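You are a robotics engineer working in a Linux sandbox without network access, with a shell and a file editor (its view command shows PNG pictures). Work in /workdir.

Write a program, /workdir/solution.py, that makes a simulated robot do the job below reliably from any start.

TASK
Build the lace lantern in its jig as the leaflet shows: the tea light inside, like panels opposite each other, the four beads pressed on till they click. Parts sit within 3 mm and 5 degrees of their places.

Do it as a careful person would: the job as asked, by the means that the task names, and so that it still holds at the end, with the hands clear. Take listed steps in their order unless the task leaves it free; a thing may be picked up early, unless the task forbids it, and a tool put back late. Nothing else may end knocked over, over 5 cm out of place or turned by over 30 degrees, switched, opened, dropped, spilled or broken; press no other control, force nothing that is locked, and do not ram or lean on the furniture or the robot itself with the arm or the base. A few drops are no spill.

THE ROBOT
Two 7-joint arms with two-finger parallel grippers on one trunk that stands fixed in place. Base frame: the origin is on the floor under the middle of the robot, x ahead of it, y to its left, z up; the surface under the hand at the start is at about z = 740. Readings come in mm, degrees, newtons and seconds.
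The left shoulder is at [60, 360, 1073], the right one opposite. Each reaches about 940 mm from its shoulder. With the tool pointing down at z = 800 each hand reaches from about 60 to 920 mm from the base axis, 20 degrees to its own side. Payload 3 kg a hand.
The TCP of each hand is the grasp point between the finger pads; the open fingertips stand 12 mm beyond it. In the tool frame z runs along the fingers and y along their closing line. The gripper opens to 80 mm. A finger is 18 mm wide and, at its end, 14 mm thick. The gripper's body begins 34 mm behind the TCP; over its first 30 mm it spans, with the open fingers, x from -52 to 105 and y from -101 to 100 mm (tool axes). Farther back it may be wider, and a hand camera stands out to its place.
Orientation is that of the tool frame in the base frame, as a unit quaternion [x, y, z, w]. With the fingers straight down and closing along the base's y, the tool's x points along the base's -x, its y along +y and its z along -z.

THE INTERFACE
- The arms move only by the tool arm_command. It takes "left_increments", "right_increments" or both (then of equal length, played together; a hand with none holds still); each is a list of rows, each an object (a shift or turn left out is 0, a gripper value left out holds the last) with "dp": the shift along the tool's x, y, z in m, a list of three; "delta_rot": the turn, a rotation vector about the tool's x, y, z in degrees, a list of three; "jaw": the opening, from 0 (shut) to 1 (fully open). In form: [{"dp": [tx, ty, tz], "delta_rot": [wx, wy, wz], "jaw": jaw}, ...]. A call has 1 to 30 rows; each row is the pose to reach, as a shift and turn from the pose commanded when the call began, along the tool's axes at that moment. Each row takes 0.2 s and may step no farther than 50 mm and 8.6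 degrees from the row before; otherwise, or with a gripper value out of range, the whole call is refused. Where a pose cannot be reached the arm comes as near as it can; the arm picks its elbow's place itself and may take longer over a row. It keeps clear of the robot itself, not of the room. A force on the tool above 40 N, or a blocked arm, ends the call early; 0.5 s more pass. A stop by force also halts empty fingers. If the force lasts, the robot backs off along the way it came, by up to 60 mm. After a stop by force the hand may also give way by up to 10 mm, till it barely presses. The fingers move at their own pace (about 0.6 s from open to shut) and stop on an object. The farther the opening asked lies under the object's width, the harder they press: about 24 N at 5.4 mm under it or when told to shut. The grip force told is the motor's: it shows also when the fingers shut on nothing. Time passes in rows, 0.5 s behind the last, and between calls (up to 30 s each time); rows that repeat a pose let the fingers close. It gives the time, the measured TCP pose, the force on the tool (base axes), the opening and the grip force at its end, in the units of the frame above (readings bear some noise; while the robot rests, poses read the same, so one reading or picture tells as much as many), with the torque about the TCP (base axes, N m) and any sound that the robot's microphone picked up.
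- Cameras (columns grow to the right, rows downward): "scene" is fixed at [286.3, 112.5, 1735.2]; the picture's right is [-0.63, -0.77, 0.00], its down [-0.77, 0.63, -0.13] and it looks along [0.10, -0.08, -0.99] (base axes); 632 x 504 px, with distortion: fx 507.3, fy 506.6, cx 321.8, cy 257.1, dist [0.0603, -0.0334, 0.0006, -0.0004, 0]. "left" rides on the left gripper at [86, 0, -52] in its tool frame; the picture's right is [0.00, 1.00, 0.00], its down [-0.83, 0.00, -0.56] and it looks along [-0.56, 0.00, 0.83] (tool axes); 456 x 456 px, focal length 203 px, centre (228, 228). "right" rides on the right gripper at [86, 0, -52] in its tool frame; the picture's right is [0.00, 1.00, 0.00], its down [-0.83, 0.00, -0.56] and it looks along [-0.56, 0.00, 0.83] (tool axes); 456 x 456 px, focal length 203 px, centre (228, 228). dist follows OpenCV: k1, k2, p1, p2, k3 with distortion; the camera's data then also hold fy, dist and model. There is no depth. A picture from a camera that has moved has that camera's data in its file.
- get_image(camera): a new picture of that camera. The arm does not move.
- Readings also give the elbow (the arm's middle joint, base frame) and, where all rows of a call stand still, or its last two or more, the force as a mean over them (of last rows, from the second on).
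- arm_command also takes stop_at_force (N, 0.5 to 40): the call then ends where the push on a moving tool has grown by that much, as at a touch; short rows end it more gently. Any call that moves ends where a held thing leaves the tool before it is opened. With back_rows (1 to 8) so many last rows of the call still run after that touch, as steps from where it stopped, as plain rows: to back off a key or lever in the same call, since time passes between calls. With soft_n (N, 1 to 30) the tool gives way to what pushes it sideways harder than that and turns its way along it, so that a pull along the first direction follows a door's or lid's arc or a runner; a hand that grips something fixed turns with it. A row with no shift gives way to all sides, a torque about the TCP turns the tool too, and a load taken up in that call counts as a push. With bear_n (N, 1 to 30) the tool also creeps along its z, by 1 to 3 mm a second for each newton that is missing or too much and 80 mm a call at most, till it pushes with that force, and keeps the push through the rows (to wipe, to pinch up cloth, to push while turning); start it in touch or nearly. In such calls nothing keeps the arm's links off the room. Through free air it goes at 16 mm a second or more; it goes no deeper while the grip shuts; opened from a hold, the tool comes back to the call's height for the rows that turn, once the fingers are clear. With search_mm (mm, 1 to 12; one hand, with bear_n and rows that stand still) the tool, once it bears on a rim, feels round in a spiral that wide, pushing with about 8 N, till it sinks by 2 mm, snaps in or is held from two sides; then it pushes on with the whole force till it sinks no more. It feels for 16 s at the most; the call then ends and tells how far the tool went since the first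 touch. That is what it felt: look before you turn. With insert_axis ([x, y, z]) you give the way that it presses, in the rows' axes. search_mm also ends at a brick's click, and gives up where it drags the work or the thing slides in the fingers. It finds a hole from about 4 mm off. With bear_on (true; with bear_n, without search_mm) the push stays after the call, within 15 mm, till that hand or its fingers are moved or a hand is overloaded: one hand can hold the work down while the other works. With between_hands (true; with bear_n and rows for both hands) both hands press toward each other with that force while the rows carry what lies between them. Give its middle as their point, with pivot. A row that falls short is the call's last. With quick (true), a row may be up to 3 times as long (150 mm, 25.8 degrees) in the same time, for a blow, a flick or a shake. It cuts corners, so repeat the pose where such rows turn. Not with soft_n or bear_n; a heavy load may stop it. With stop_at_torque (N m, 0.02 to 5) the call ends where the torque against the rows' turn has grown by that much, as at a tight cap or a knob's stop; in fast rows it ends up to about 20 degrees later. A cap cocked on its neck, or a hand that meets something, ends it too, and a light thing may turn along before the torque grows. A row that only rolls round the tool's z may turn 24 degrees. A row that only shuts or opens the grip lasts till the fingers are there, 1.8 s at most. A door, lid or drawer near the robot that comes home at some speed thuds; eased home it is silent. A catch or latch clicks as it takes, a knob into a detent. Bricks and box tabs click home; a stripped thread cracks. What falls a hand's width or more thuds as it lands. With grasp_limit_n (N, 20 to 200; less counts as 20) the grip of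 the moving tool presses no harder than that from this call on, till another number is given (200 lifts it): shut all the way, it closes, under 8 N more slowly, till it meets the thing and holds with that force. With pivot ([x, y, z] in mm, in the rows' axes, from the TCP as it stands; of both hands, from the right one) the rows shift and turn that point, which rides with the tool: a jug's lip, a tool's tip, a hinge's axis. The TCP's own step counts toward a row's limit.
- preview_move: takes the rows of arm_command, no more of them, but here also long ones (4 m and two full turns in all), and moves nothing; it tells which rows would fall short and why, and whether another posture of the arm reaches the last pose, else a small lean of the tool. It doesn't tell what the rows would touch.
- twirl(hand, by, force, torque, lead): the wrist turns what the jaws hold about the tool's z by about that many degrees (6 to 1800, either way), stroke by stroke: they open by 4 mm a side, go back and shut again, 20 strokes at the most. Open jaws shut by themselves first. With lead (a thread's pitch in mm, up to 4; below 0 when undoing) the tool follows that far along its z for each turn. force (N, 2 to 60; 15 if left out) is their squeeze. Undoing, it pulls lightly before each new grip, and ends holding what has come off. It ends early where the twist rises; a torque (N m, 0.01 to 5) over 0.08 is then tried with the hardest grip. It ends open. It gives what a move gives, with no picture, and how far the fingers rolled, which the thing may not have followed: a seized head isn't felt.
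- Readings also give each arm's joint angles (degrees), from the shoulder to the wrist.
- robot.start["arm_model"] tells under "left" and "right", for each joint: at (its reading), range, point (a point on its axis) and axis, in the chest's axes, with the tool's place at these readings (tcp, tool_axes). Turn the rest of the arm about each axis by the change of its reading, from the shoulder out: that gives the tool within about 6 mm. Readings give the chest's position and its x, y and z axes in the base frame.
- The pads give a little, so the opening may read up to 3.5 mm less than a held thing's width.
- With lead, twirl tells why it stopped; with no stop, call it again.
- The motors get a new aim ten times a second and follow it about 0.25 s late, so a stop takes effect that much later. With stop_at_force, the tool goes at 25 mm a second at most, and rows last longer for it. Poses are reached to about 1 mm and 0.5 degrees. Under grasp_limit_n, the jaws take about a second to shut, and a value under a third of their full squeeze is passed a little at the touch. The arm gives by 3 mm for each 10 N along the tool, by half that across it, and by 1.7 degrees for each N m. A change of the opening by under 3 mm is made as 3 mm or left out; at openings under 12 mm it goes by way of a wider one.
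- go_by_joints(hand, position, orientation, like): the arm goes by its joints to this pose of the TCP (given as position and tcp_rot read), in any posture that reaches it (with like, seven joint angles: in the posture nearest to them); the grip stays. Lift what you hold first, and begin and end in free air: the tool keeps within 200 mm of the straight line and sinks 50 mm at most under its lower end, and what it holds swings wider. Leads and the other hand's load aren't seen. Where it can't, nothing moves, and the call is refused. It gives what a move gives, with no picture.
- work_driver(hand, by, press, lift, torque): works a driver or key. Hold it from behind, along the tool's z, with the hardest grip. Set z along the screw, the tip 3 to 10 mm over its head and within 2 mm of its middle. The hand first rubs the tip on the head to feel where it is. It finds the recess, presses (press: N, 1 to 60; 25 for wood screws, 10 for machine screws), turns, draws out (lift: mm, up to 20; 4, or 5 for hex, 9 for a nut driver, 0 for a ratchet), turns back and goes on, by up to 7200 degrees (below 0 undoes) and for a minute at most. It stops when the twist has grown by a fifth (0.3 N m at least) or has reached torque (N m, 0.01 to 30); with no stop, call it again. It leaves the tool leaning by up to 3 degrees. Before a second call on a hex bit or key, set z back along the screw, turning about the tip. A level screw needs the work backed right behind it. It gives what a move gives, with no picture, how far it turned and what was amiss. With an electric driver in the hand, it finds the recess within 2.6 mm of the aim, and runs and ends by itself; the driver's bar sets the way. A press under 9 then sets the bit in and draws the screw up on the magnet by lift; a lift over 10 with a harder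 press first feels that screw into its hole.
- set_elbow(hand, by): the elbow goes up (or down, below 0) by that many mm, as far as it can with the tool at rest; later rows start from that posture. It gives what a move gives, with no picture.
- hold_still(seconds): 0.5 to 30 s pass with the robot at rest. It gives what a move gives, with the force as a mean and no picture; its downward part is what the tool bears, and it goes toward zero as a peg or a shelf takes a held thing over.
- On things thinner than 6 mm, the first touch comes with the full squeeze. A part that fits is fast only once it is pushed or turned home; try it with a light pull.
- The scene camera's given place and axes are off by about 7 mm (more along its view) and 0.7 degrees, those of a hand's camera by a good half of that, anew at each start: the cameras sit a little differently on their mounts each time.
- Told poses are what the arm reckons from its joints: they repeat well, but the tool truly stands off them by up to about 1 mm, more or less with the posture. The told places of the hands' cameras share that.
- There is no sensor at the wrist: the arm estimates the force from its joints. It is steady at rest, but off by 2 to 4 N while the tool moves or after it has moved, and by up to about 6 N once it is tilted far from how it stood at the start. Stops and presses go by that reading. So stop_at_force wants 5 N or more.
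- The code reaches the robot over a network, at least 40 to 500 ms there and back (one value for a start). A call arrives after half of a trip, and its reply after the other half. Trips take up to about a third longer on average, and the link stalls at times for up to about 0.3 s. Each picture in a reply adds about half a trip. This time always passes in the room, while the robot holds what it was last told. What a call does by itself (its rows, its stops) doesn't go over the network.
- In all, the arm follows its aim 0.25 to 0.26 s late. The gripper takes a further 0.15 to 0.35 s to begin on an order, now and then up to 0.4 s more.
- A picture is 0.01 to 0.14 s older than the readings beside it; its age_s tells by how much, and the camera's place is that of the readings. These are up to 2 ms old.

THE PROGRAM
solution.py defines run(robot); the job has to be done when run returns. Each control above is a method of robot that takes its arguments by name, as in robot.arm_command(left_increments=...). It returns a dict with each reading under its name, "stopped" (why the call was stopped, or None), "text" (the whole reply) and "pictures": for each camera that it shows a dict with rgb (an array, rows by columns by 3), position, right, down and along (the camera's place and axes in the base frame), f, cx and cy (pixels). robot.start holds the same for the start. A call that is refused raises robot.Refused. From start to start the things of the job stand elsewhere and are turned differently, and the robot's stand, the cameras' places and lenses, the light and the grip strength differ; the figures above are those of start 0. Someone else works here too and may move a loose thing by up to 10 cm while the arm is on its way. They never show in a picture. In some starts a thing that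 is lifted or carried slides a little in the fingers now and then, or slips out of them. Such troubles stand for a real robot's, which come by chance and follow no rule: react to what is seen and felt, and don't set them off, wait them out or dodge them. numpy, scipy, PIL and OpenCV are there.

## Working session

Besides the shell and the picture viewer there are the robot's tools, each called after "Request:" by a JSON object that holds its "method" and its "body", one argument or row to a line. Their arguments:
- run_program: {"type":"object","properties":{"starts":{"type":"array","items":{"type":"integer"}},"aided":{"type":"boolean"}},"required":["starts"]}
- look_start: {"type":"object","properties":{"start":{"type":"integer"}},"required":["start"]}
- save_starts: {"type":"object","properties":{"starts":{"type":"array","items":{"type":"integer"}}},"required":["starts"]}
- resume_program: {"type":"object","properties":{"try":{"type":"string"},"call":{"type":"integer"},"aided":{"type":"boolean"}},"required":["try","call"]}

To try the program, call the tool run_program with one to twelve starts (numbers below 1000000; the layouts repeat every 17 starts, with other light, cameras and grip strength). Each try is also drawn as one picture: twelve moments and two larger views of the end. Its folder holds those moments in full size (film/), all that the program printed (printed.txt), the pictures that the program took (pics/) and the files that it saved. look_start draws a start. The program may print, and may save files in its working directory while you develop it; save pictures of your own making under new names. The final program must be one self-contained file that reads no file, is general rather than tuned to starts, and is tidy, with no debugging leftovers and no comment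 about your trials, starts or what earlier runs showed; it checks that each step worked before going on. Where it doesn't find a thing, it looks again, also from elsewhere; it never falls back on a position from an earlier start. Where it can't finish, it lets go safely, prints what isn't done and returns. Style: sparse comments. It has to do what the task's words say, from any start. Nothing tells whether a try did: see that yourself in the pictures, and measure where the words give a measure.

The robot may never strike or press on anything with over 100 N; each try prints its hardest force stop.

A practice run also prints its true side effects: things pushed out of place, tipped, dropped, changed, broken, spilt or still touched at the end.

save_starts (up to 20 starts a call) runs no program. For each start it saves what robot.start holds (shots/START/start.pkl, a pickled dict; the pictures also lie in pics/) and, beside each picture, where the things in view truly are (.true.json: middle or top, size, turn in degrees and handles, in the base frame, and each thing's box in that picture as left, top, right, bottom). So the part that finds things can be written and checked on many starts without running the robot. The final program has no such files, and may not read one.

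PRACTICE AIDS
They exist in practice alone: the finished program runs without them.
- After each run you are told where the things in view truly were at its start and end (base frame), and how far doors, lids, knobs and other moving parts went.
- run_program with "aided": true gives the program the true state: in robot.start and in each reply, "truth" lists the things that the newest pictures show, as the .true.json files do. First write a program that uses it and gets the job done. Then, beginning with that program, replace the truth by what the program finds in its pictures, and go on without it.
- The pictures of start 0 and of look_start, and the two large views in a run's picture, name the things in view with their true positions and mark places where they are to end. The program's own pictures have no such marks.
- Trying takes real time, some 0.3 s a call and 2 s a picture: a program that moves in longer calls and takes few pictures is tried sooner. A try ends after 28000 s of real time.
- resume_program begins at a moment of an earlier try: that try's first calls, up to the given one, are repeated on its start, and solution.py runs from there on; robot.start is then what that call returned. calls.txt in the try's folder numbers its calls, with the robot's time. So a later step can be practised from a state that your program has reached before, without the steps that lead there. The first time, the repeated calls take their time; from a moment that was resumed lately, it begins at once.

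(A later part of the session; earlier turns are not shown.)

```bash
cd /workdir && cat shim.py && cat build.py && cat x_drop.py && wc -l src/*.py
```

```text
import pickle as _pickle, traceback as _tb, time as _time
np.set_printoptions(precision=2, suppress=True, linewidth=250)
_KEPT, _CALLS, _F, _CAP, _print = [], [], [], 1400, print
def print(*a):
    if str(a[0]).startswith(('Not', 'The l')): _print(*a); log(*a)
def _fmt(a):
    if isinstance(a, (float, np.floating)): return '%.2f' % a
    if isinstance(a, (list, tuple)): return '[' + ', '.join(map(_fmt, a)) + ']'
    return ' '.join(str(a).split())
def log(*a):
    if not _F: _F.append(open('out.txt', 'w'))
    print(len(_CALLS), *map(_fmt, a), file=_F[0]); _F[0].flush()
def keep(tag, job, views, part=None, **data):
    _KEPT.append(dict(tag=tag, call=len(_CALLS), arms={a.name: dict(kit=a.kit, mount=a.mount, offset=a.offset, birch=a.birch, side=a.side) for a in job.arms},
                      views=[dict(number=v.number, arm=v.arm.name, hands=[(a.name, h) for a, h in v.told_hands], own_error=v.own_error) for v in views],
                      parts=[(p.name, p.pose.copy(), p.score, p.seat) for p in job.table.parts], part=job.table.parts.index(part) if part in job.table.parts else None,
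                      fixtures=list(job.table.fixtures), mat=job.table.mat, **{'name': part and part.name, **data}))
_HARD = []
class _Rec:
    def __init__(s, robot): s.r, s.start, s.Refused = robot, robot.start, robot.Refused
    def __getattr__(s, name):
        def call(**kw):
            if len(_CALLS) > _CAP: raise RuntimeError('dev cap')
            out = getattr(s.r, name)(**kw)
            _CALLS.append((name, {k: v for k, v in kw.items() if 'increments' not in k}, dict(out, pictures={c: {k: v for k, v in p.items() if k != 'rgb'} for c, p in out['pictures'].items()})))
            for p in out['pictures'].values(): p['number'] = len(_CALLS)
            if 'hardest press' in out['text'] and 'hardest press' not in _CALLS[-2][2]['text'] and not _HARD: _HARD.append(1); log('HARD', out['text'].partition('hardest press')[2][:60])
            if 'heard' in out['text']: log('HEARD', [l for l in out['text'].split('\n') if l.startswith('heard')])
            return out
        return call
_run = run
def run(robot):
    import cProfile, resource
    pr = cProfile.Profile()
    try:
        pr.runcall(_run, _Rec(robot))
    except Exception:
        log(_tb.format_exc()); _print(_tb.format_exc()[-300:])
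    finally:
        log('cpu', _time.process_time(), resource.getrusage(0).ru_maxrss / 1e3); pr.dump_stats('prof.out')
        _pickle.dump(dict(kept=_KEPT, calls=_CALLS, start={k: v for k, v in robot.start.items() if k != 'pictures'}), open('log.pkl', 'wb'))
import sys, glob
src=''.join(open(f).read() for f in sorted(glob.glob('/workdir/src/*.py')))
if 'final' in sys.argv: src=''.join(l for l in src.splitlines(True) if not l.rstrip().endswith('#dbg'))
else: src+=open('/workdir/shim.py').read()+''.join(open(f).read() for f in sys.argv[1:])
compile(src,'solution.py','exec'); open('/workdir/solution.py','w').write(src); print(src.count('\n'),'lines')

_CAP = 1700
_ODDS = {'post': 0.3, 'tea light': 0.4, 'frame': 0.4, 'roof': 0.5, 'bead': 0.22, 'pink panel': 0.0, 'teal panel': 0.0}
_RND, _swing, _take, _DUE, _COUNT = np.random.default_rng(), Arm.swing, Job.take, [], collections.Counter()
def _take2(job, plan):
    _take(job, plan)
    n = plan.part.name
    _DUE[:] = [1] * int(_RND.random() < _ODDS[n] and _COUNT[n] < (2 if KINDS[n].count > 1 else 1))
def _swing2(arm, pose, joints):
    if arm.load and _DUE:
        _DUE.clear(); _COUNT[arm.load.name] += 1
        f = _RND.uniform(0, 0.9); q = arm.joints + f * (joints - arm.joints)
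        _swing(arm, inv(arm.kit) @ arm.linkage.tools(q[None])[0], q)
        log('INJECT', arm.load.name, f, (arm.pose @ arm.grip)[:3, 3])
        load, arm.load = arm.load, None
        arm.play([arm.pose] * 4, arm.opening + 12); arm.play([arm.pose], 0)
        arm.load = load; arm.play([arm.pose])
    _swing(arm, pose, joints)
Arm.swing, Job.take = _swing2, _take2
  265 src/a_geo.py
  280 src/b_see.py
  162 src/c_find.py
  267 src/d_arm.py
  315 src/e_kit.py
  455 src/f_job.py
 1744 total
```

```bash
cd /workdir && sed -i 's/^    print(len(_CALLS)/    _print(len(_CALLS)/' shim.py && cat src/a_geo.py src/b_see.py
```

```text
"""Builds the lace lantern in its jig, in the order of the leaflet.

The hand cameras are calibrated on the lantern's base. Every part is found by matching a model of its
edges to the pictures, is measured again in the fingers, and is checked in its place.
Lengths are in mm and angles in degrees. Poses are 4x4 matrices in the kit frame, whose origin is the
middle of the base's top face.
"""
import collections
import contextlib
import functools
import itertools

import cv2
import numpy as np
from numpy.linalg import inv, norm
from scipy.spatial import KDTree
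from scipy.spatial.transform import Rotation

cv2.setNumThreads(1)

SURFACE_HEIGHT = 740.0
MAT_Z, TABLE_Z = -18.0, -26.0
SOCKET, POST_TOP, PIN_TOP, FRAME_TOP = 42.0, 98.0, 115.0, 106.0
UP = np.array([0.0, 0.0, 1.0])
NOTHING = np.zeros((0, 4, 4))


# Geometry

def twist(vector):
    """Poses from rows of a shift and a rotation vector."""
    vector = np.array(vector, float)
    flat = vector.reshape(-1, 6)
    poses = np.tile(np.eye(4), (len(flat), 1, 1))
    poses[:, :3, :3] = Rotation.from_rotvec(flat[:, 3:], degrees=True).as_matrix()
    poses[:, :3, 3] = flat[:, :3]
    return poses.reshape(vector.shape[:-1] + (4, 4))


def untwist(pose):
    return np.r_[pose[:3, 3], Rotation.from_matrix(pose[:3, :3]).as_rotvec(degrees=True)]


def at(x=0.0, y=0.0, z=0.0, yaw=0.0, pitch=0.0, roll=0.0):
    pose = np.eye(4)
    pose[:3, :3] = Rotation.from_euler('ZYX', [yaw, pitch, roll], degrees=True).as_matrix()
    pose[:3, 3] = x, y, z
    return pose


def tool_pose(position, yaw=0.0, lean=0.0):
    """Fingers down; at yaw 0 the camera is on the robot's side, and a lean swings the fingers away from it."""
    return at(*position, yaw, 180.0 - lean)


def apart(one, other):
    return norm(untwist(inv(one) @ other))


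def raised(pose, heights):
    return twist(np.outer(heights, [0, 0, 1, 0, 0, 0])) @ pose


def placed(pose, points):
    shift = pose[:3, 3] if pose.ndim == 2 else pose[:, None, :3, 3]
    return np.asarray(points, float) @ np.swapaxes(pose[..., :3, :3], -1, -2) + shift


def unit(vectors):
    return vectors / np.maximum(norm(vectors, axis=-1, keepdims=True), 1e-9)


def grid(*axes):
    return np.stack(np.meshgrid(*axes, indexing='ij'), -1).reshape(-1, len(axes)).astype(float)


def box(x0, x1, y0, y1, z0, z1):
    """A box as the affine map of the cube from -1 to 1."""
    return at((x0 + x1) / 2, (y0 + y1) / 2, (z0 + z1) / 2) @ np.diag([(x1 - x0) / 2, (y1 - y0) / 2, (z1 - z0) / 2, 1])


def column(half, z0, z1):
    return box(-half, half, -half, half, z0, z1)


def grown(boxes, margin):
    boxes = np.array(boxes)
    boxes[..., :3, :3] *= 1 + margin / norm(boxes[..., :3, :3], axis=-2, keepdims=True)
    return boxes


def unpacked(boxes):
    """Middles, unit axes, half sizes and half extents along the frame's axes, with the boxes along the last axis."""
    boxes = np.ascontiguousarray(boxes.reshape(-1, 4, 4)[:, :3].transpose(1, 2, 0), np.float32)
    halves = norm(boxes[:, :3], axis=0)
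    return boxes[:, 3], boxes[:, :3] / halves, halves, np.abs(boxes[:, :3]).sum(1)


def separation(offsets, axes_a, halves_a, axes_b, halves_b):
    """For pairs of boxes, the widest gap along any of their separating axes."""
    turn = (axes_a[:, :, None] * axes_b[:, None]).sum(0)
    shift, size = (axes_a * offsets[:, None]).sum(0), np.abs(turn)
    faces_a = np.abs(shift) - halves_a - (size * halves_b).sum(1)
    faces_b = np.abs((turn * shift[:, None]).sum(0)) - halves_b - (size * halves_a[:, None]).sum(0)
    i, j = [1, 2, 0], [2, 0, 1]
    edges = (np.abs(shift[j, None] * turn[i] - shift[i, None] * turn[j]) - halves_a[i, None] * size[j]
             - halves_a[j, None] * size[i] - halves_b[i] * size[:, j] - halves_b[j] * size[:, i])
    edges = np.where(size < 0.9999, edges / np.sqrt(np.maximum(1 - turn ** 2, 1e-4)), -np.inf)
    return np.maximum(np.maximum(faces_a, faces_b).max(0), edges.max((0, 1)))


def clearance(bodies, obstacles, limit=20.0):
    """For each body, a set of boxes, the least gap to the obstacles; below 0 where they overlap."""
    if len(bodies) > 300:
        return np.concatenate([clearance(bodies[k:k + 300], obstacles, limit) for k in range(0, len(bodies), 300)])
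    result = np.full(len(bodies), limit, np.float32)
    middles, axes, halves, extents = unpacked(bodies)
    centres, other_axes, other_halves, other_extents = unpacked(obstacles)
    near = np.ones((len(obstacles), middles.shape[1]), bool)
    for k in range(3):
        near &= middles[k] - extents[k] < (centres[k] + other_extents[k] + limit)[:, None]
        near &= middles[k] + extents[k] > (centres[k] - other_extents[k] - limit)[:, None]
    b, a = np.nonzero(near)
    gaps = separation(centres.take(b, -1) - middles.take(a, -1), axes.take(a, -1), halves.take(a, -1),
                      other_axes.take(b, -1), other_halves.take(b, -1))
    np.minimum.at(result, a // bodies.shape[1], gaps)
    return result.astype(float)


def first_hit(eye, rays, boxes):
    """How many ray lengths from the eye each ray enters a box."""
    nearest, rays = np.full(len(rays), np.inf, np.float32), np.ascontiguousarray(rays.T, np.float32)
    middles = np.float32(boxes[:, :3, 3] - eye)
    tangents = (middles ** 2).sum(1) - (boxes[:, :3, :3] ** 2).sum((1, 2))
    near = middles @ (rays / norm(rays, axis=0)) > np.where(tangents > 0, np.abs(tangents) ** 0.5, -np.inf)[:, None]
    for back, some in zip(np.float32(inv(boxes[near.any(1)])), map(np.flatnonzero, near[near.any(1)])):
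        start, way = np.float32(placed(back, eye))[:, None], back[:3, :3] @ rays.take(some, 1) + 1e-12
        low, high = (-1 - start) / way, (1 - start) / way
        enter, leave = np.minimum(low, high).max(0), np.maximum(low, high).min(0)
        hit = (enter > 0) & (enter < np.minimum(leave, nearest[some]))
        nearest[some[hit]] = enter[hit]
    return nearest


# Models of the parts

def rectangle(half_x, half_y=None, x=0.0, y=0.0):
    return np.array([[1, -1], [1, 1], [-1, 1], [-1, -1]]) * [half_x, half_y or half_x] + [x, y]


def circle(radius=1.0, sides=20, x=0.0, y=0.0):
    angles = np.arange(sides) * 2 * np.pi / sides
    return radius / np.cos(0.8 * np.pi / sides) * np.c_[np.cos(angles), np.sin(angles)] + [x, y]


def loft(outline, *rings, spacing=6.0):
    """Samples of the outer edges of an outline scaled at each (height, scale); a clockwise one is a hole.

    A sample holds its point, its stretch of the edge and the normals of the two faces.
    """
    corners = np.array([np.c_[outline * scale, np.full(len(outline), z)] for z, scale in rings])
    onward = np.roll(corners, -1, 1)
    walls = unit(np.cross(onward[:-1] - corners[:-1], corners[1:] - corners[:-1]))
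    caps = np.broadcast_to(UP, walls[:1].shape)
    faces = np.concatenate([-caps, walls, caps])
    edges = np.concatenate([np.stack([corners, onward, faces[1:], faces[:-1]], 2),
                            np.stack([corners[:-1], corners[1:], np.roll(walls, 1, 1), walls], 2)])
    samples = []
    for start, end, left, right in edges.reshape(-1, 4, 3):
        if np.cross(left, right) @ (end - start) > 1e-6:
            count = int(np.ceil(norm(end - start) / spacing))
            step = (end - start) / count
            samples += [[start + (k + 0.5) * step, step, left, right] for k in range(count)]
    return samples


def prism(outline, z0, z1, spacing=6.0):
    return loft(outline, (z0, 1), (z1, 1), spacing=spacing)


CORNERS = SOCKET * np.array([[1, -1], [-1, -1], [1, 1], [-1, 1]])


class Shape:
    """Edges by colour for the cameras, boxes for the planner, and the part's turns about its own axis."""

    def __init__(self, edges, boxes, core, turns, step, solid=None):
        self.colours, self.boxes, self.core, self.step = tuple(edges), np.array(boxes), np.array(core, float), step
        self.solid = grown(boxes if solid is None else solid, -0.3)
        self.tints = np.repeat(range(len(edges)), [len(group) for group in edges.values()])
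        self.points, self.stretch, self.left, self.right = np.array(sum(edges.values(), []), np.float32).transpose(1, 0, 2)
        self.sharp = (self.left * self.right).sum(1) < 0.75
        self.lots = np.random.default_rng(0).random(len(self.points))
        self.middle = (self.points.min(0) + self.points.max(0)) / 2
        self.radius = norm(self.points - self.middle, axis=1).max()
        self.turns = np.array([at(yaw=360 * k / turns) for k in range(turns)])
        self.round = turns > 4
        counts = 2 + np.int32(2 * norm(self.boxes[:, :3, :3], axis=1) / max(7, self.radius / 5))
        self.filling = np.concatenate([placed(piece, grid(*(np.linspace(-1, 1, n) for n in count)))
                                       for piece, count in zip(self.boxes, counts)])


def base_shape():
    sockets = [edge for x, y in CORNERS for edge in prism(rectangle(5.3, 5.3, x, y)[::-1], -3, 0, 4)]
    edges = prism(rectangle(60), -3, 0) + sockets + prism(circle(20)[::-1], -3, 0)
    edges = [edge for edge in edges if edge[0][2] == 0 and np.abs(edge[0][:2]).min() < 55]
    return Shape({'pale': edges}, [column(60, MAT_Z, 0)], grid([-30, 0, 30], [-30, 0, 30], [0]), 4, 10)


def post_shape():
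    side = np.array([[8, -8], [8, -1.7], [4, -1.7], [4, 1.7], [8, 1.7]])
    grooved = np.vstack([side @ at(yaw=90 * k)[:2, :2].T for k in range(4)])
    edges = prism(rectangle(5), -12, -1) + prism(grooved, 0, POST_TOP, 8)
    edges = [edge for edge in edges if edge[0][2] != -1]
    edges += loft(circle(3, 12), (POST_TOP + 2, 1), (PIN_TOP - 1.5, 1), (PIN_TOP, 0.6), spacing=4)
    boxes = [column(5, -12, 0), column(8, 0, POST_TOP), column(3, POST_TOP, PIN_TOP)]
    return Shape({'brown': edges}, boxes, grid([0], [0], [49, 5, 27, 71, 93]), 4, 4, boxes[:2])


def panel_shape(colour):
    return Shape({colour: prism(rectangle(37.4, 0.95), 0, 95.7)}, [box(-37.5, 37.5, -0.9, 0.9, 0, 96)],
                 grid([-31, 31], [0], [50, 25, 72]), 2, 4)


def frame_shape():
    edges = [edge for edge in prism(rectangle(54), 0, 8, 8) if np.abs(edge[0][:2]).min() < 50]
    edges += prism(rectangle(27)[::-1], 0, 8, 8)
    edges += [edge for x, y in CORNERS for edge in prism(circle(3.7, 8, x, y)[::-1], 0, 8)]
    return Shape({'pale': edges}, [at(yaw=90 * k) @ box(27, 54, -54, 54, 0, 8) for k in range(4)],
                 [placed(at(yaw=90 * k), [40, y, 8]) for k in range(4) for y in (-20, 20)], 4, 8)


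def light_shape():
    edges = {'pale': prism(circle(19, 24), 0, 18.3), 'amber': loft(circle(1, 12), (19, 2.7), (24.5, 4.7), (38, 0.8), spacing=3)}
    boxes = [at(yaw=45 * k) @ box(-18, 18, -7.5, 7.5, 0, 18) for k in range(4)] + [column(4.5, 18, 38)]
    return Shape(edges, boxes, grid([-10, 10], [-10, 10], [12]), 24, 5, grown(boxes, -1))


def bead_shape():
    dome = [(12.2 + 7.4 * np.sin(a), 8 * np.cos(a)) for a in np.radians([0, 27, 54, 80])]
    return Shape({'pale': loft(circle(1, 14), (0, 8), *dome)}, [column(8, 0, 19)], [[0, 0, 10]], 24, 3, [column(5, 0, 15)])


def roof_shape():
    edges = {'pink': loft(rectangle(1), (0, 26), (6, 26), (6, 31), (8, 31), (28, 12)),
             'brown': loft(circle(1, 12), (34, 8), (44.7, 8), (46.2, 6.5))}
    boxes = [column(26, 0, 6), column(31, 6, 15), column(24, 15, 22), column(17, 22, 28), column(8, 28, 46)]
    return Shape(edges, boxes, grid([-15, 15], [-15, 15], [14]), 4, 6,
                 [column(26, 0, 6), column(31, 6, 8), column(21, 8, 18), column(12, 18, 28), column(5, 28, 46)])


BASE = base_shape()
SHAPES = {'base': BASE, 'tea light': light_shape(), 'post': post_shape(), 'pink panel': panel_shape('pink'),
          'teal panel': panel_shape('teal'), 'frame': frame_shape(), 'bead': bead_shape(), 'roof': roof_shape()}


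def hand_boxes(opening, tip=12.0):
    """The gripper, its camera and the wrist in the tool frame."""
    half = opening / 2
    fingers = [at(yaw=turn) @ piece for piece in (box(-9, 9, half, half + 14, -6, tip),
                                                   box(-10, 10, half + 3, half + 20, -18, -6),
                                                   box(-11, 11, half + 9, half + 28, -34, -18)) for turn in (0, 180)]
    return np.array(fingers + [box(-31, 31, -101, 101, -105, -34), box(-53, -30, -24, 24, -80, -41),
                               box(68, 112, -24, 24, -84, -42), box(30, 90, -15, 15, -110, -70),
                               column(50, -170, -105), column(80, -290, -170)])


# Pictures

# Per colour: mean and spread of log(red / green) and log(blue / green), against the base's birch.
COLOURS = {'pale': ((0.01, -0.03), (0.07, 0.1)), 'brown': ((0.38, -0.46), (0.14, 0.2)),
           'pink': ((0.45, 0.19), (0.17, 0.12)), 'teal': ((-0.42, -0.04), (0.16, 0.09)),
           'amber': ((0.3, -0.8), (0.15, 0.35)), 'blue': ((-0.16, 0.14), (0.08, 0.08))}
BLUR_LEVELS = (0.8, 1.6, 3.2, 6.4)


def sample(image, pixels, how=cv2.INTER_LINEAR):
    """The image's values at pixels whose first axis holds column and row."""
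    count = pixels[0].size
    padded = np.zeros((2, count // 256 + 1, 256), np.float32)
    padded.reshape(2, -1)[:, :count] = pixels.reshape(2, -1)
    values = cv2.remap(image, *padded, how, borderMode=cv2.BORDER_REPLICATE)
    return values.reshape(-1, *image.shape[2:])[:count].reshape(pixels.shape[1:] + image.shape[2:])


class Camera:
    """Where a hand's camera is in the kit frame, and the hands that may block its sight."""

    def __init__(self, pose, hands, focal=203.0, centre=(228, 228), size=(456, 456)):
        self.pose, self.hands = pose, hands
        self.focal, self.centre, self.size = float(focal), np.float32(centre)[:, None] - 0.5, np.float32(size)[:, None]

    def local(self, points):
        """Points as three rows of the camera's coordinates."""
        return np.float32(self.pose[:3, :3].T @ (np.reshape(points, (-1, 3)) - self.pose[:3, 3]).T)

    def pixels(self, local):
        return self.centre + local[:2] * (self.focal / np.maximum(local[2], 1.0))

    def shows(self, local, pixels, margin=5):
        across, down = np.abs(pixels - self.size / 2) < self.size / 2 - margin
        return (local[2] > 20) & across & down

    def occluders(self, boxes):
        return np.concatenate([boxes, self.hands])

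    def edges(self, shape, pose, boxes):
        """The edge samples in sight: point, pixel, normal, length in pixels, and how the pixel moves across the edge."""
        to_camera = inv(self.pose) @ pose
        eye = inv(to_camera)[:3, 3]
        rays = shape.points - eye
        left, right = ((rays * normals).sum(1) < 0 for normals in (shape.left, shape.right))
        local = placed(to_camera, shape.points)
        pixels = self.pixels(local.T)
        keep = np.flatnonzero(((left != right) | (left & right & shape.sharp)) & self.shows(local.T, pixels))
        blockers = np.concatenate([shape.solid, inv(pose) @ grown(self.occluders(boxes), 0.5)])
        keep = keep[first_hit(eye, rays[keep], blockers) > 1 - 1 / norm(rays[keep], axis=1)]
        local = local[keep]
        across = np.cross(shape.stretch[keep] @ to_camera[:3, :3].T, local)
        normal, length = unit(across[:, :2]), self.focal * norm(across, axis=1) / (local ** 2).sum(1)
        gradient = np.c_[normal, -(normal * local[:, :2]).sum(1) / local[:, 2]] * self.focal / local[:, 2:]
        return placed(self.pose, local), pixels[:, keep], normal.T, length, gradient @ self.pose[:3, :3].T


class View(Camera):
    """A picture from a hand's camera."""

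    def __init__(self, picture, arm, hands):
        self.arm, self.told_hands = arm, hands
        self.number = picture.get('number')  #dbg
        self.rgb = picture['rgb'].astype(np.float32)
        self.told = at(*picture['position'])
        self.told[:3, :3] = Rotation.from_matrix(np.c_[picture['right'], picture['down'], picture['along']]).as_matrix()
        self.lever = self.told[:3, 3] - arm.told[:3, 3]
        self.maps, self.depth = {}, np.full((2, 2), 1e4, np.float32)
        super().__init__(None, None, picture['f'], (picture['cx'], picture['cy']), self.rgb.shape[1::-1])
        self.locate()

    def locate(self, own_error=(0,) * 6):
        self.own_error = twist(own_error)  #dbg
        self.pose = inv(self.arm.kit) @ at(*-self.arm.offset) @ self.told @ self.arm.mount @ twist(own_error)
        self.hands = np.concatenate([inv(arm.kit) @ hand for arm, hand in self.told_hands])

    def block(self, boxes):
        """Notes how far the camera sees past these boxes and the hands."""
        columns, rows = np.meshgrid(*(np.arange(1, length, 3, np.float32) for length in self.size[:, 0]))
        slopes = (np.array([columns.ravel(), rows.ravel()]) - self.centre) / self.focal
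        rays = np.float32(self.pose[:3, :3]) @ np.vstack([slopes, np.ones_like(slopes[0])])
        depth = first_hit(self.pose[:3, 3], rays.T, grown(self.occluders(boxes), 1.0))
        self.depth = np.minimum(depth, 1e4).reshape(rows.shape)

    def sees(self, local, pixels):
        return self.shows(local, pixels) & (local[2] < sample(self.depth, (pixels - 1) / 3, cv2.INTER_NEAREST) + 4)

    def logs(self, blur):
        return cv2.GaussianBlur(cv2.log(self.rgb + 8), (0, 0), blur)

    def chroma(self):
        red, green, blue = cv2.split(self.logs(0.8))
        return red - green, blue - green

    def likeness(self, colours, level, pixels):
        """How near the pixels come to each of the colours, up to 1."""
        if colours not in self.maps:
            chroma = self.chroma()
            distances = [sum(((layer - birch - mean) / spread) ** 2 for layer, birch, mean, spread in zip(chroma, self.arm.birch, *COLOURS[colour]))
                         for colour in colours]
            self.maps[colours] = np.uint8(255 * np.exp(-np.minimum(np.dstack(distances), 9) ** 2 / 8))
        if (colours, level) not in self.maps:
            self.maps[colours, level] = np.atleast_3d(cv2.GaussianBlur(self.maps[colours], (0, 0), BLUR_LEVELS[level] - 0.3))
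        return sample(self.maps[colours, level], pixels) / np.float32(255)

    def edginess(self, level, pixels):
        """The direction of edges as cosine and sine of the doubled angle, fading where there is none."""
        if level not in self.maps:
            logs = self.logs(BLUR_LEVELS[level])
            dx, dy = (cv2.Sobel(logs, cv2.CV_32F, k, 1 - k, ksize=1) for k in (1, 0))
            xx, yy, xy = (sum(cv2.split(product)) for product in (dx * dx, dy * dy, dx * dy))
            total = xx + yy + (0.06 / BLUR_LEVELS[level]) ** 2
            self.maps[level] = np.uint8(128.5 + 127 * np.dstack([(xx - yy) / total, 2 * xy / total]))
        return (sample(self.maps[level], pixels) - np.float32(128)) / 127


def colour_score(colour, points, views):
    """How well each set of points has a colour."""
    total, seen = np.zeros((2, len(points)))
    for view in views:
        local = view.local(points)
        pixels = view.pixels(local)
        visible = view.sees(local, pixels)
        total += (visible * view.likeness((colour,), 1, pixels)[:, 0]).reshape(points.shape[:2]).mean(1)
        seen += visible.reshape(points.shape[:2]).mean(1)
    return total / (seen + 0.3)


def outline_evidence(shape, poses, view, blur, share=1.0):
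    """Per pose, in pixels of outline: how much lies on edges that enclose the shape's colour, how much is seen, and all."""
    if len(poses) > 600:
        return np.hstack([outline_evidence(shape, poses[k:k + 600], view, blur, share) for k in range(0, len(poses), 600)])
    evidence, middles = np.zeros((3, len(poses))), view.local(placed(poses, shape.middle[None]))
    framed = view.shows(middles, view.pixels(middles), -view.focal * shape.radius / np.maximum(middles[2], 20))
    if not framed.any():
        return evidence
    some = np.flatnonzero(shape.lots < share)
    to_camera = np.float32(inv(view.pose) @ poses[framed])
    turned, shift = to_camera[:, :3, :3].swapaxes(0, 1).copy(), to_camera[:, :3, 3].T
    eyes = -(turned * shift[..., None]).sum(0)
    left, right = (eyes @ normals[some].T > (normals * shape.points)[some].sum(1) for normals in (shape.left, shape.right))
    pairs = np.flatnonzero(left != right)
    which, edge = np.divmod(pairs, len(some))
    local, (dx, dy, dz) = ((turned @ vectors[some].T).reshape(3, -1).take(pairs, 1) for vectors in (shape.points, shape.stretch))
    x, y, z = local = local + shift.take(which, 1)
    across = np.array([dy * z - dz * y, dz * x - dx * z])
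    length = np.sqrt((across ** 2).sum(0)) + 1e-6
    nx, ny = normal = across / np.where(left.take(pairs), -length, length)
    level = int(np.clip(np.log2(blur * view.focal / norm(middles[:, framed], axis=0).mean() / BLUR_LEVELS[0]) + 0.5, 0, 3))
    pixels, outward = view.pixels(local), normal * (0.7 + BLUR_LEVELS[level])
    cosine, sine = view.edginess(level, pixels).T
    agree = cosine * (nx * nx - ny * ny) + sine * 2 * nx * ny
    tint = np.arange(len(edge)) * len(shape.colours) + shape.tints[some].take(edge)
    inside, outside = (view.likeness(shape.colours, level, pixels + way * outward).take(tint) for way in (-1, 1))
    value = 0.8 * agree * (0.3 + 0.7 * inside) + 0.2 * (inside - outside)
    length *= view.focal / (x * x + y * y + z * z)
    visible = length * view.sees(local, pixels)
    evidence[:, framed] = [np.bincount(which, amount, len(eyes)) for amount in (visible * value, visible, length)]
    return evidence


def outline_score(shape, poses, views, blur, share=1.0):
    """How well the visible outline of the shape fits the pictures at each pose, up to 1."""
    if not len(poses):
        return np.zeros(0)
    total, seen, whole = sum(outline_evidence(shape, poses, view, blur, share) for view in views)
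    return total / (seen + 0.15 * whole / len(views) ** 0.5 + 1e-9)


def distinct_score(shape, poses, views, blur, share=1.0):
    """The outline score, less what a small shape would also get beside it on a long edge."""
    scores = outline_score(shape, poses, views, blur, share)
    if shape.radius > 15:
        return scores
    beside = np.array([[outline_score(shape, at(*(way * shift)) @ poses, views, blur, share) for shift in (-20, 20)]
                       for way in np.eye(3)[:2]])
    return scores - np.maximum(beside.mean(1).max(0), 0)


def support(shape, poses, views, blur):
    """Compares nearby poses: outline that fits counts for a pose, outline that does not counts against it."""
    total, seen, whole = np.stack([outline_evidence(shape, poses, view, blur) for view in views], 1)
    say = np.sqrt(np.median(whole, axis=1, keepdims=True) + 1)
    return ((total - 0.15 * seen) / say).sum(0) / say.sum()


def edge_matches(view, shape, pose, boxes, reach):
    """Visible edge points, how their pixels move across the edge, how far off the picture's edge is, and a weight."""
    points, pixels, normal, length, gradient = view.edges(shape, pose, boxes)
    steps = np.arange(-reach - 1, reach + 1.01, 0.5)
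    line, along = pixels[..., None] + steps * normal[..., None], np.array([normal[1], -normal[0]])[..., None]
    profile = sum(sample(view.rgb, line + k * along, cv2.INTER_CUBIC) for k in (-0.8, 0, 0.8)) / 3
    slope = norm(profile[:, 2:] - profile[:, :-2], axis=-1)
    before, here, after = slope[:, :-2], slope[:, 1:-1], slope[:, 2:]
    peaks = np.where((here >= before) & (here >= after), here, 0)
    best = np.arange(len(points)), np.argmax(np.sqrt(peaks) * np.exp(-(steps[2:-2] / reach) ** 2), 1)
    offset = steps[2:-2][best[1]] + 0.25 * (before - after)[best] / np.minimum((before - 2 * here + after)[best], -1e-6)
    contrast = peaks[best] / (0.1 * profile.mean((1, 2)) + 4)
    weight = contrast ** 2 / (contrast ** 2 + 1) * np.minimum(length / 4, 1.5)
    return points, gradient, offset, weight * 60 / (60 + weight.sum())


def jacobian(frame, points, gradient):
    """How the offsets change as the points shift along and turn about the axes of a frame."""
    gradient = gradient @ frame[:3, :3]
    return np.c_[gradient, np.radians(np.cross(placed(inv(frame), points), gradient))]


def robust_step(slopes, offset, weight, sofar, spread, reach):
    step, prior = np.zeros(len(spread)), 1 / np.square(spread)
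    for scale in (2, 1, 0.5, 0.25, 0.25):
        weighted = 3 * slopes.T * weight / (1 + ((offset - slopes @ step) / (scale * reach)) ** 2)
        step = np.linalg.solve(weighted @ slopes + np.diag(prior), weighted @ offset - prior * sofar)
    return step


def fit(shape, pose, views, boxes, spread, about=None, reaches=(2.5, 2, 1.5)):
    """Moves a pose onto the pictures' edges; spread is how far it may be off, in the frame `about`."""
    about = at(*placed(pose, shape.middle)) if about is None else about
    change = np.zeros(6)
    for reach in reaches:
        frame = about @ twist(change)
        matches = [edge_matches(view, shape, frame @ inv(about) @ pose, boxes, reach) for view in views]
        points, gradient, offset, weight = map(np.concatenate, zip(*matches))
        change += robust_step(jacobian(frame, points, gradient), offset, weight, change, spread, reach)
    return about @ twist(change) @ inv(about) @ pose


def anchor(view, boxes):
    """Takes out what is left of a picture's pose error, by the base in it."""
    change = np.zeros(6)
    for reach in (2, 1.5):
        points, gradient, offset, weight = edge_matches(view, BASE, np.eye(4), boxes, reach)
        change += robust_step(-jacobian(view.pose, points, gradient), offset, weight, change, [0.5] * 3 + [0.02] * 3, reach)
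        view.locate(change)


def calibrate(arm, views):
    """Fits the base's pose, as this arm reckons it, together with the seat of the arm's camera."""
    axes = np.concatenate([np.c_[np.eye(3), view.told[:3, :3]] for view in views])
    arm.offset = np.linalg.lstsq(axes, np.concatenate([view.lever for view in views]), rcond=None)[0][:3]
    for view in views:
        view.locate()
        view.block(NOTHING)
    seen_at = [climb(BASE, np.eye(4), [view], [5, 5, 3, 0, 0, 1], (8, 8, 5, 3, 2)) for view in views]
    kit, change = arm.kit, np.r_[np.zeros(6), untwist(arm.mount)]
    for reach in (4, 3, 2, 1.5, 1.5):
        rows = []
        for view, pose in zip(views, seen_at):
            points, gradient, offset, weight = edge_matches(view, BASE, pose, NOTHING, reach)
            offset += ((points - placed(inv(pose), points)) * gradient).sum(1)
            slopes = np.c_[jacobian(np.eye(4), points, gradient), -jacobian(view.pose, points, gradient)]
            rows.append((slopes, offset, weight))
        spread = [20, 20, 20, 0.02, 0.02, 5] + [5] * 3 + [0.6] * 3
        change += robust_step(*map(np.concatenate, zip(*rows)), change, spread, reach)
        arm.kit, arm.mount = kit @ twist(change[:6]), twist(change[6:])
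        seen_at = [np.eye(4)] * len(views)
        for view in views:
            view.locate()
    samples = [sample(np.dstack(view.chroma()), view.pixels(view.local(BASE.core))) for view in views]
    arm.birch = np.median(samples, (0, 1))
    for view in views:
        view.maps.clear()
        anchor(view, NOTHING)


def climb(shape, pose, views, spread, blurs, about=None):
    """Random search round a pose for the best outline, on ever finer blurs."""
    random, spread = np.random.default_rng(0), np.array(spread, float)
    for blur in blurs:
        frame = at(*placed(pose, shape.middle)) if about is None else about
        draws = random.normal(size=(60, 6)) * (spread > 0)
        draws = np.r_[draws, -draws]
        changes = draws * spread * blur / blurs[0]
        scores = support(shape, frame @ twist(changes) @ inv(frame) @ pose, views, blur)
        best = np.argsort(scores - 0.002 * (draws ** 2).sum(1))[-6:]
        pose = frame @ twist(changes[best].mean(0)) @ inv(frame) @ pose
    return pose
```

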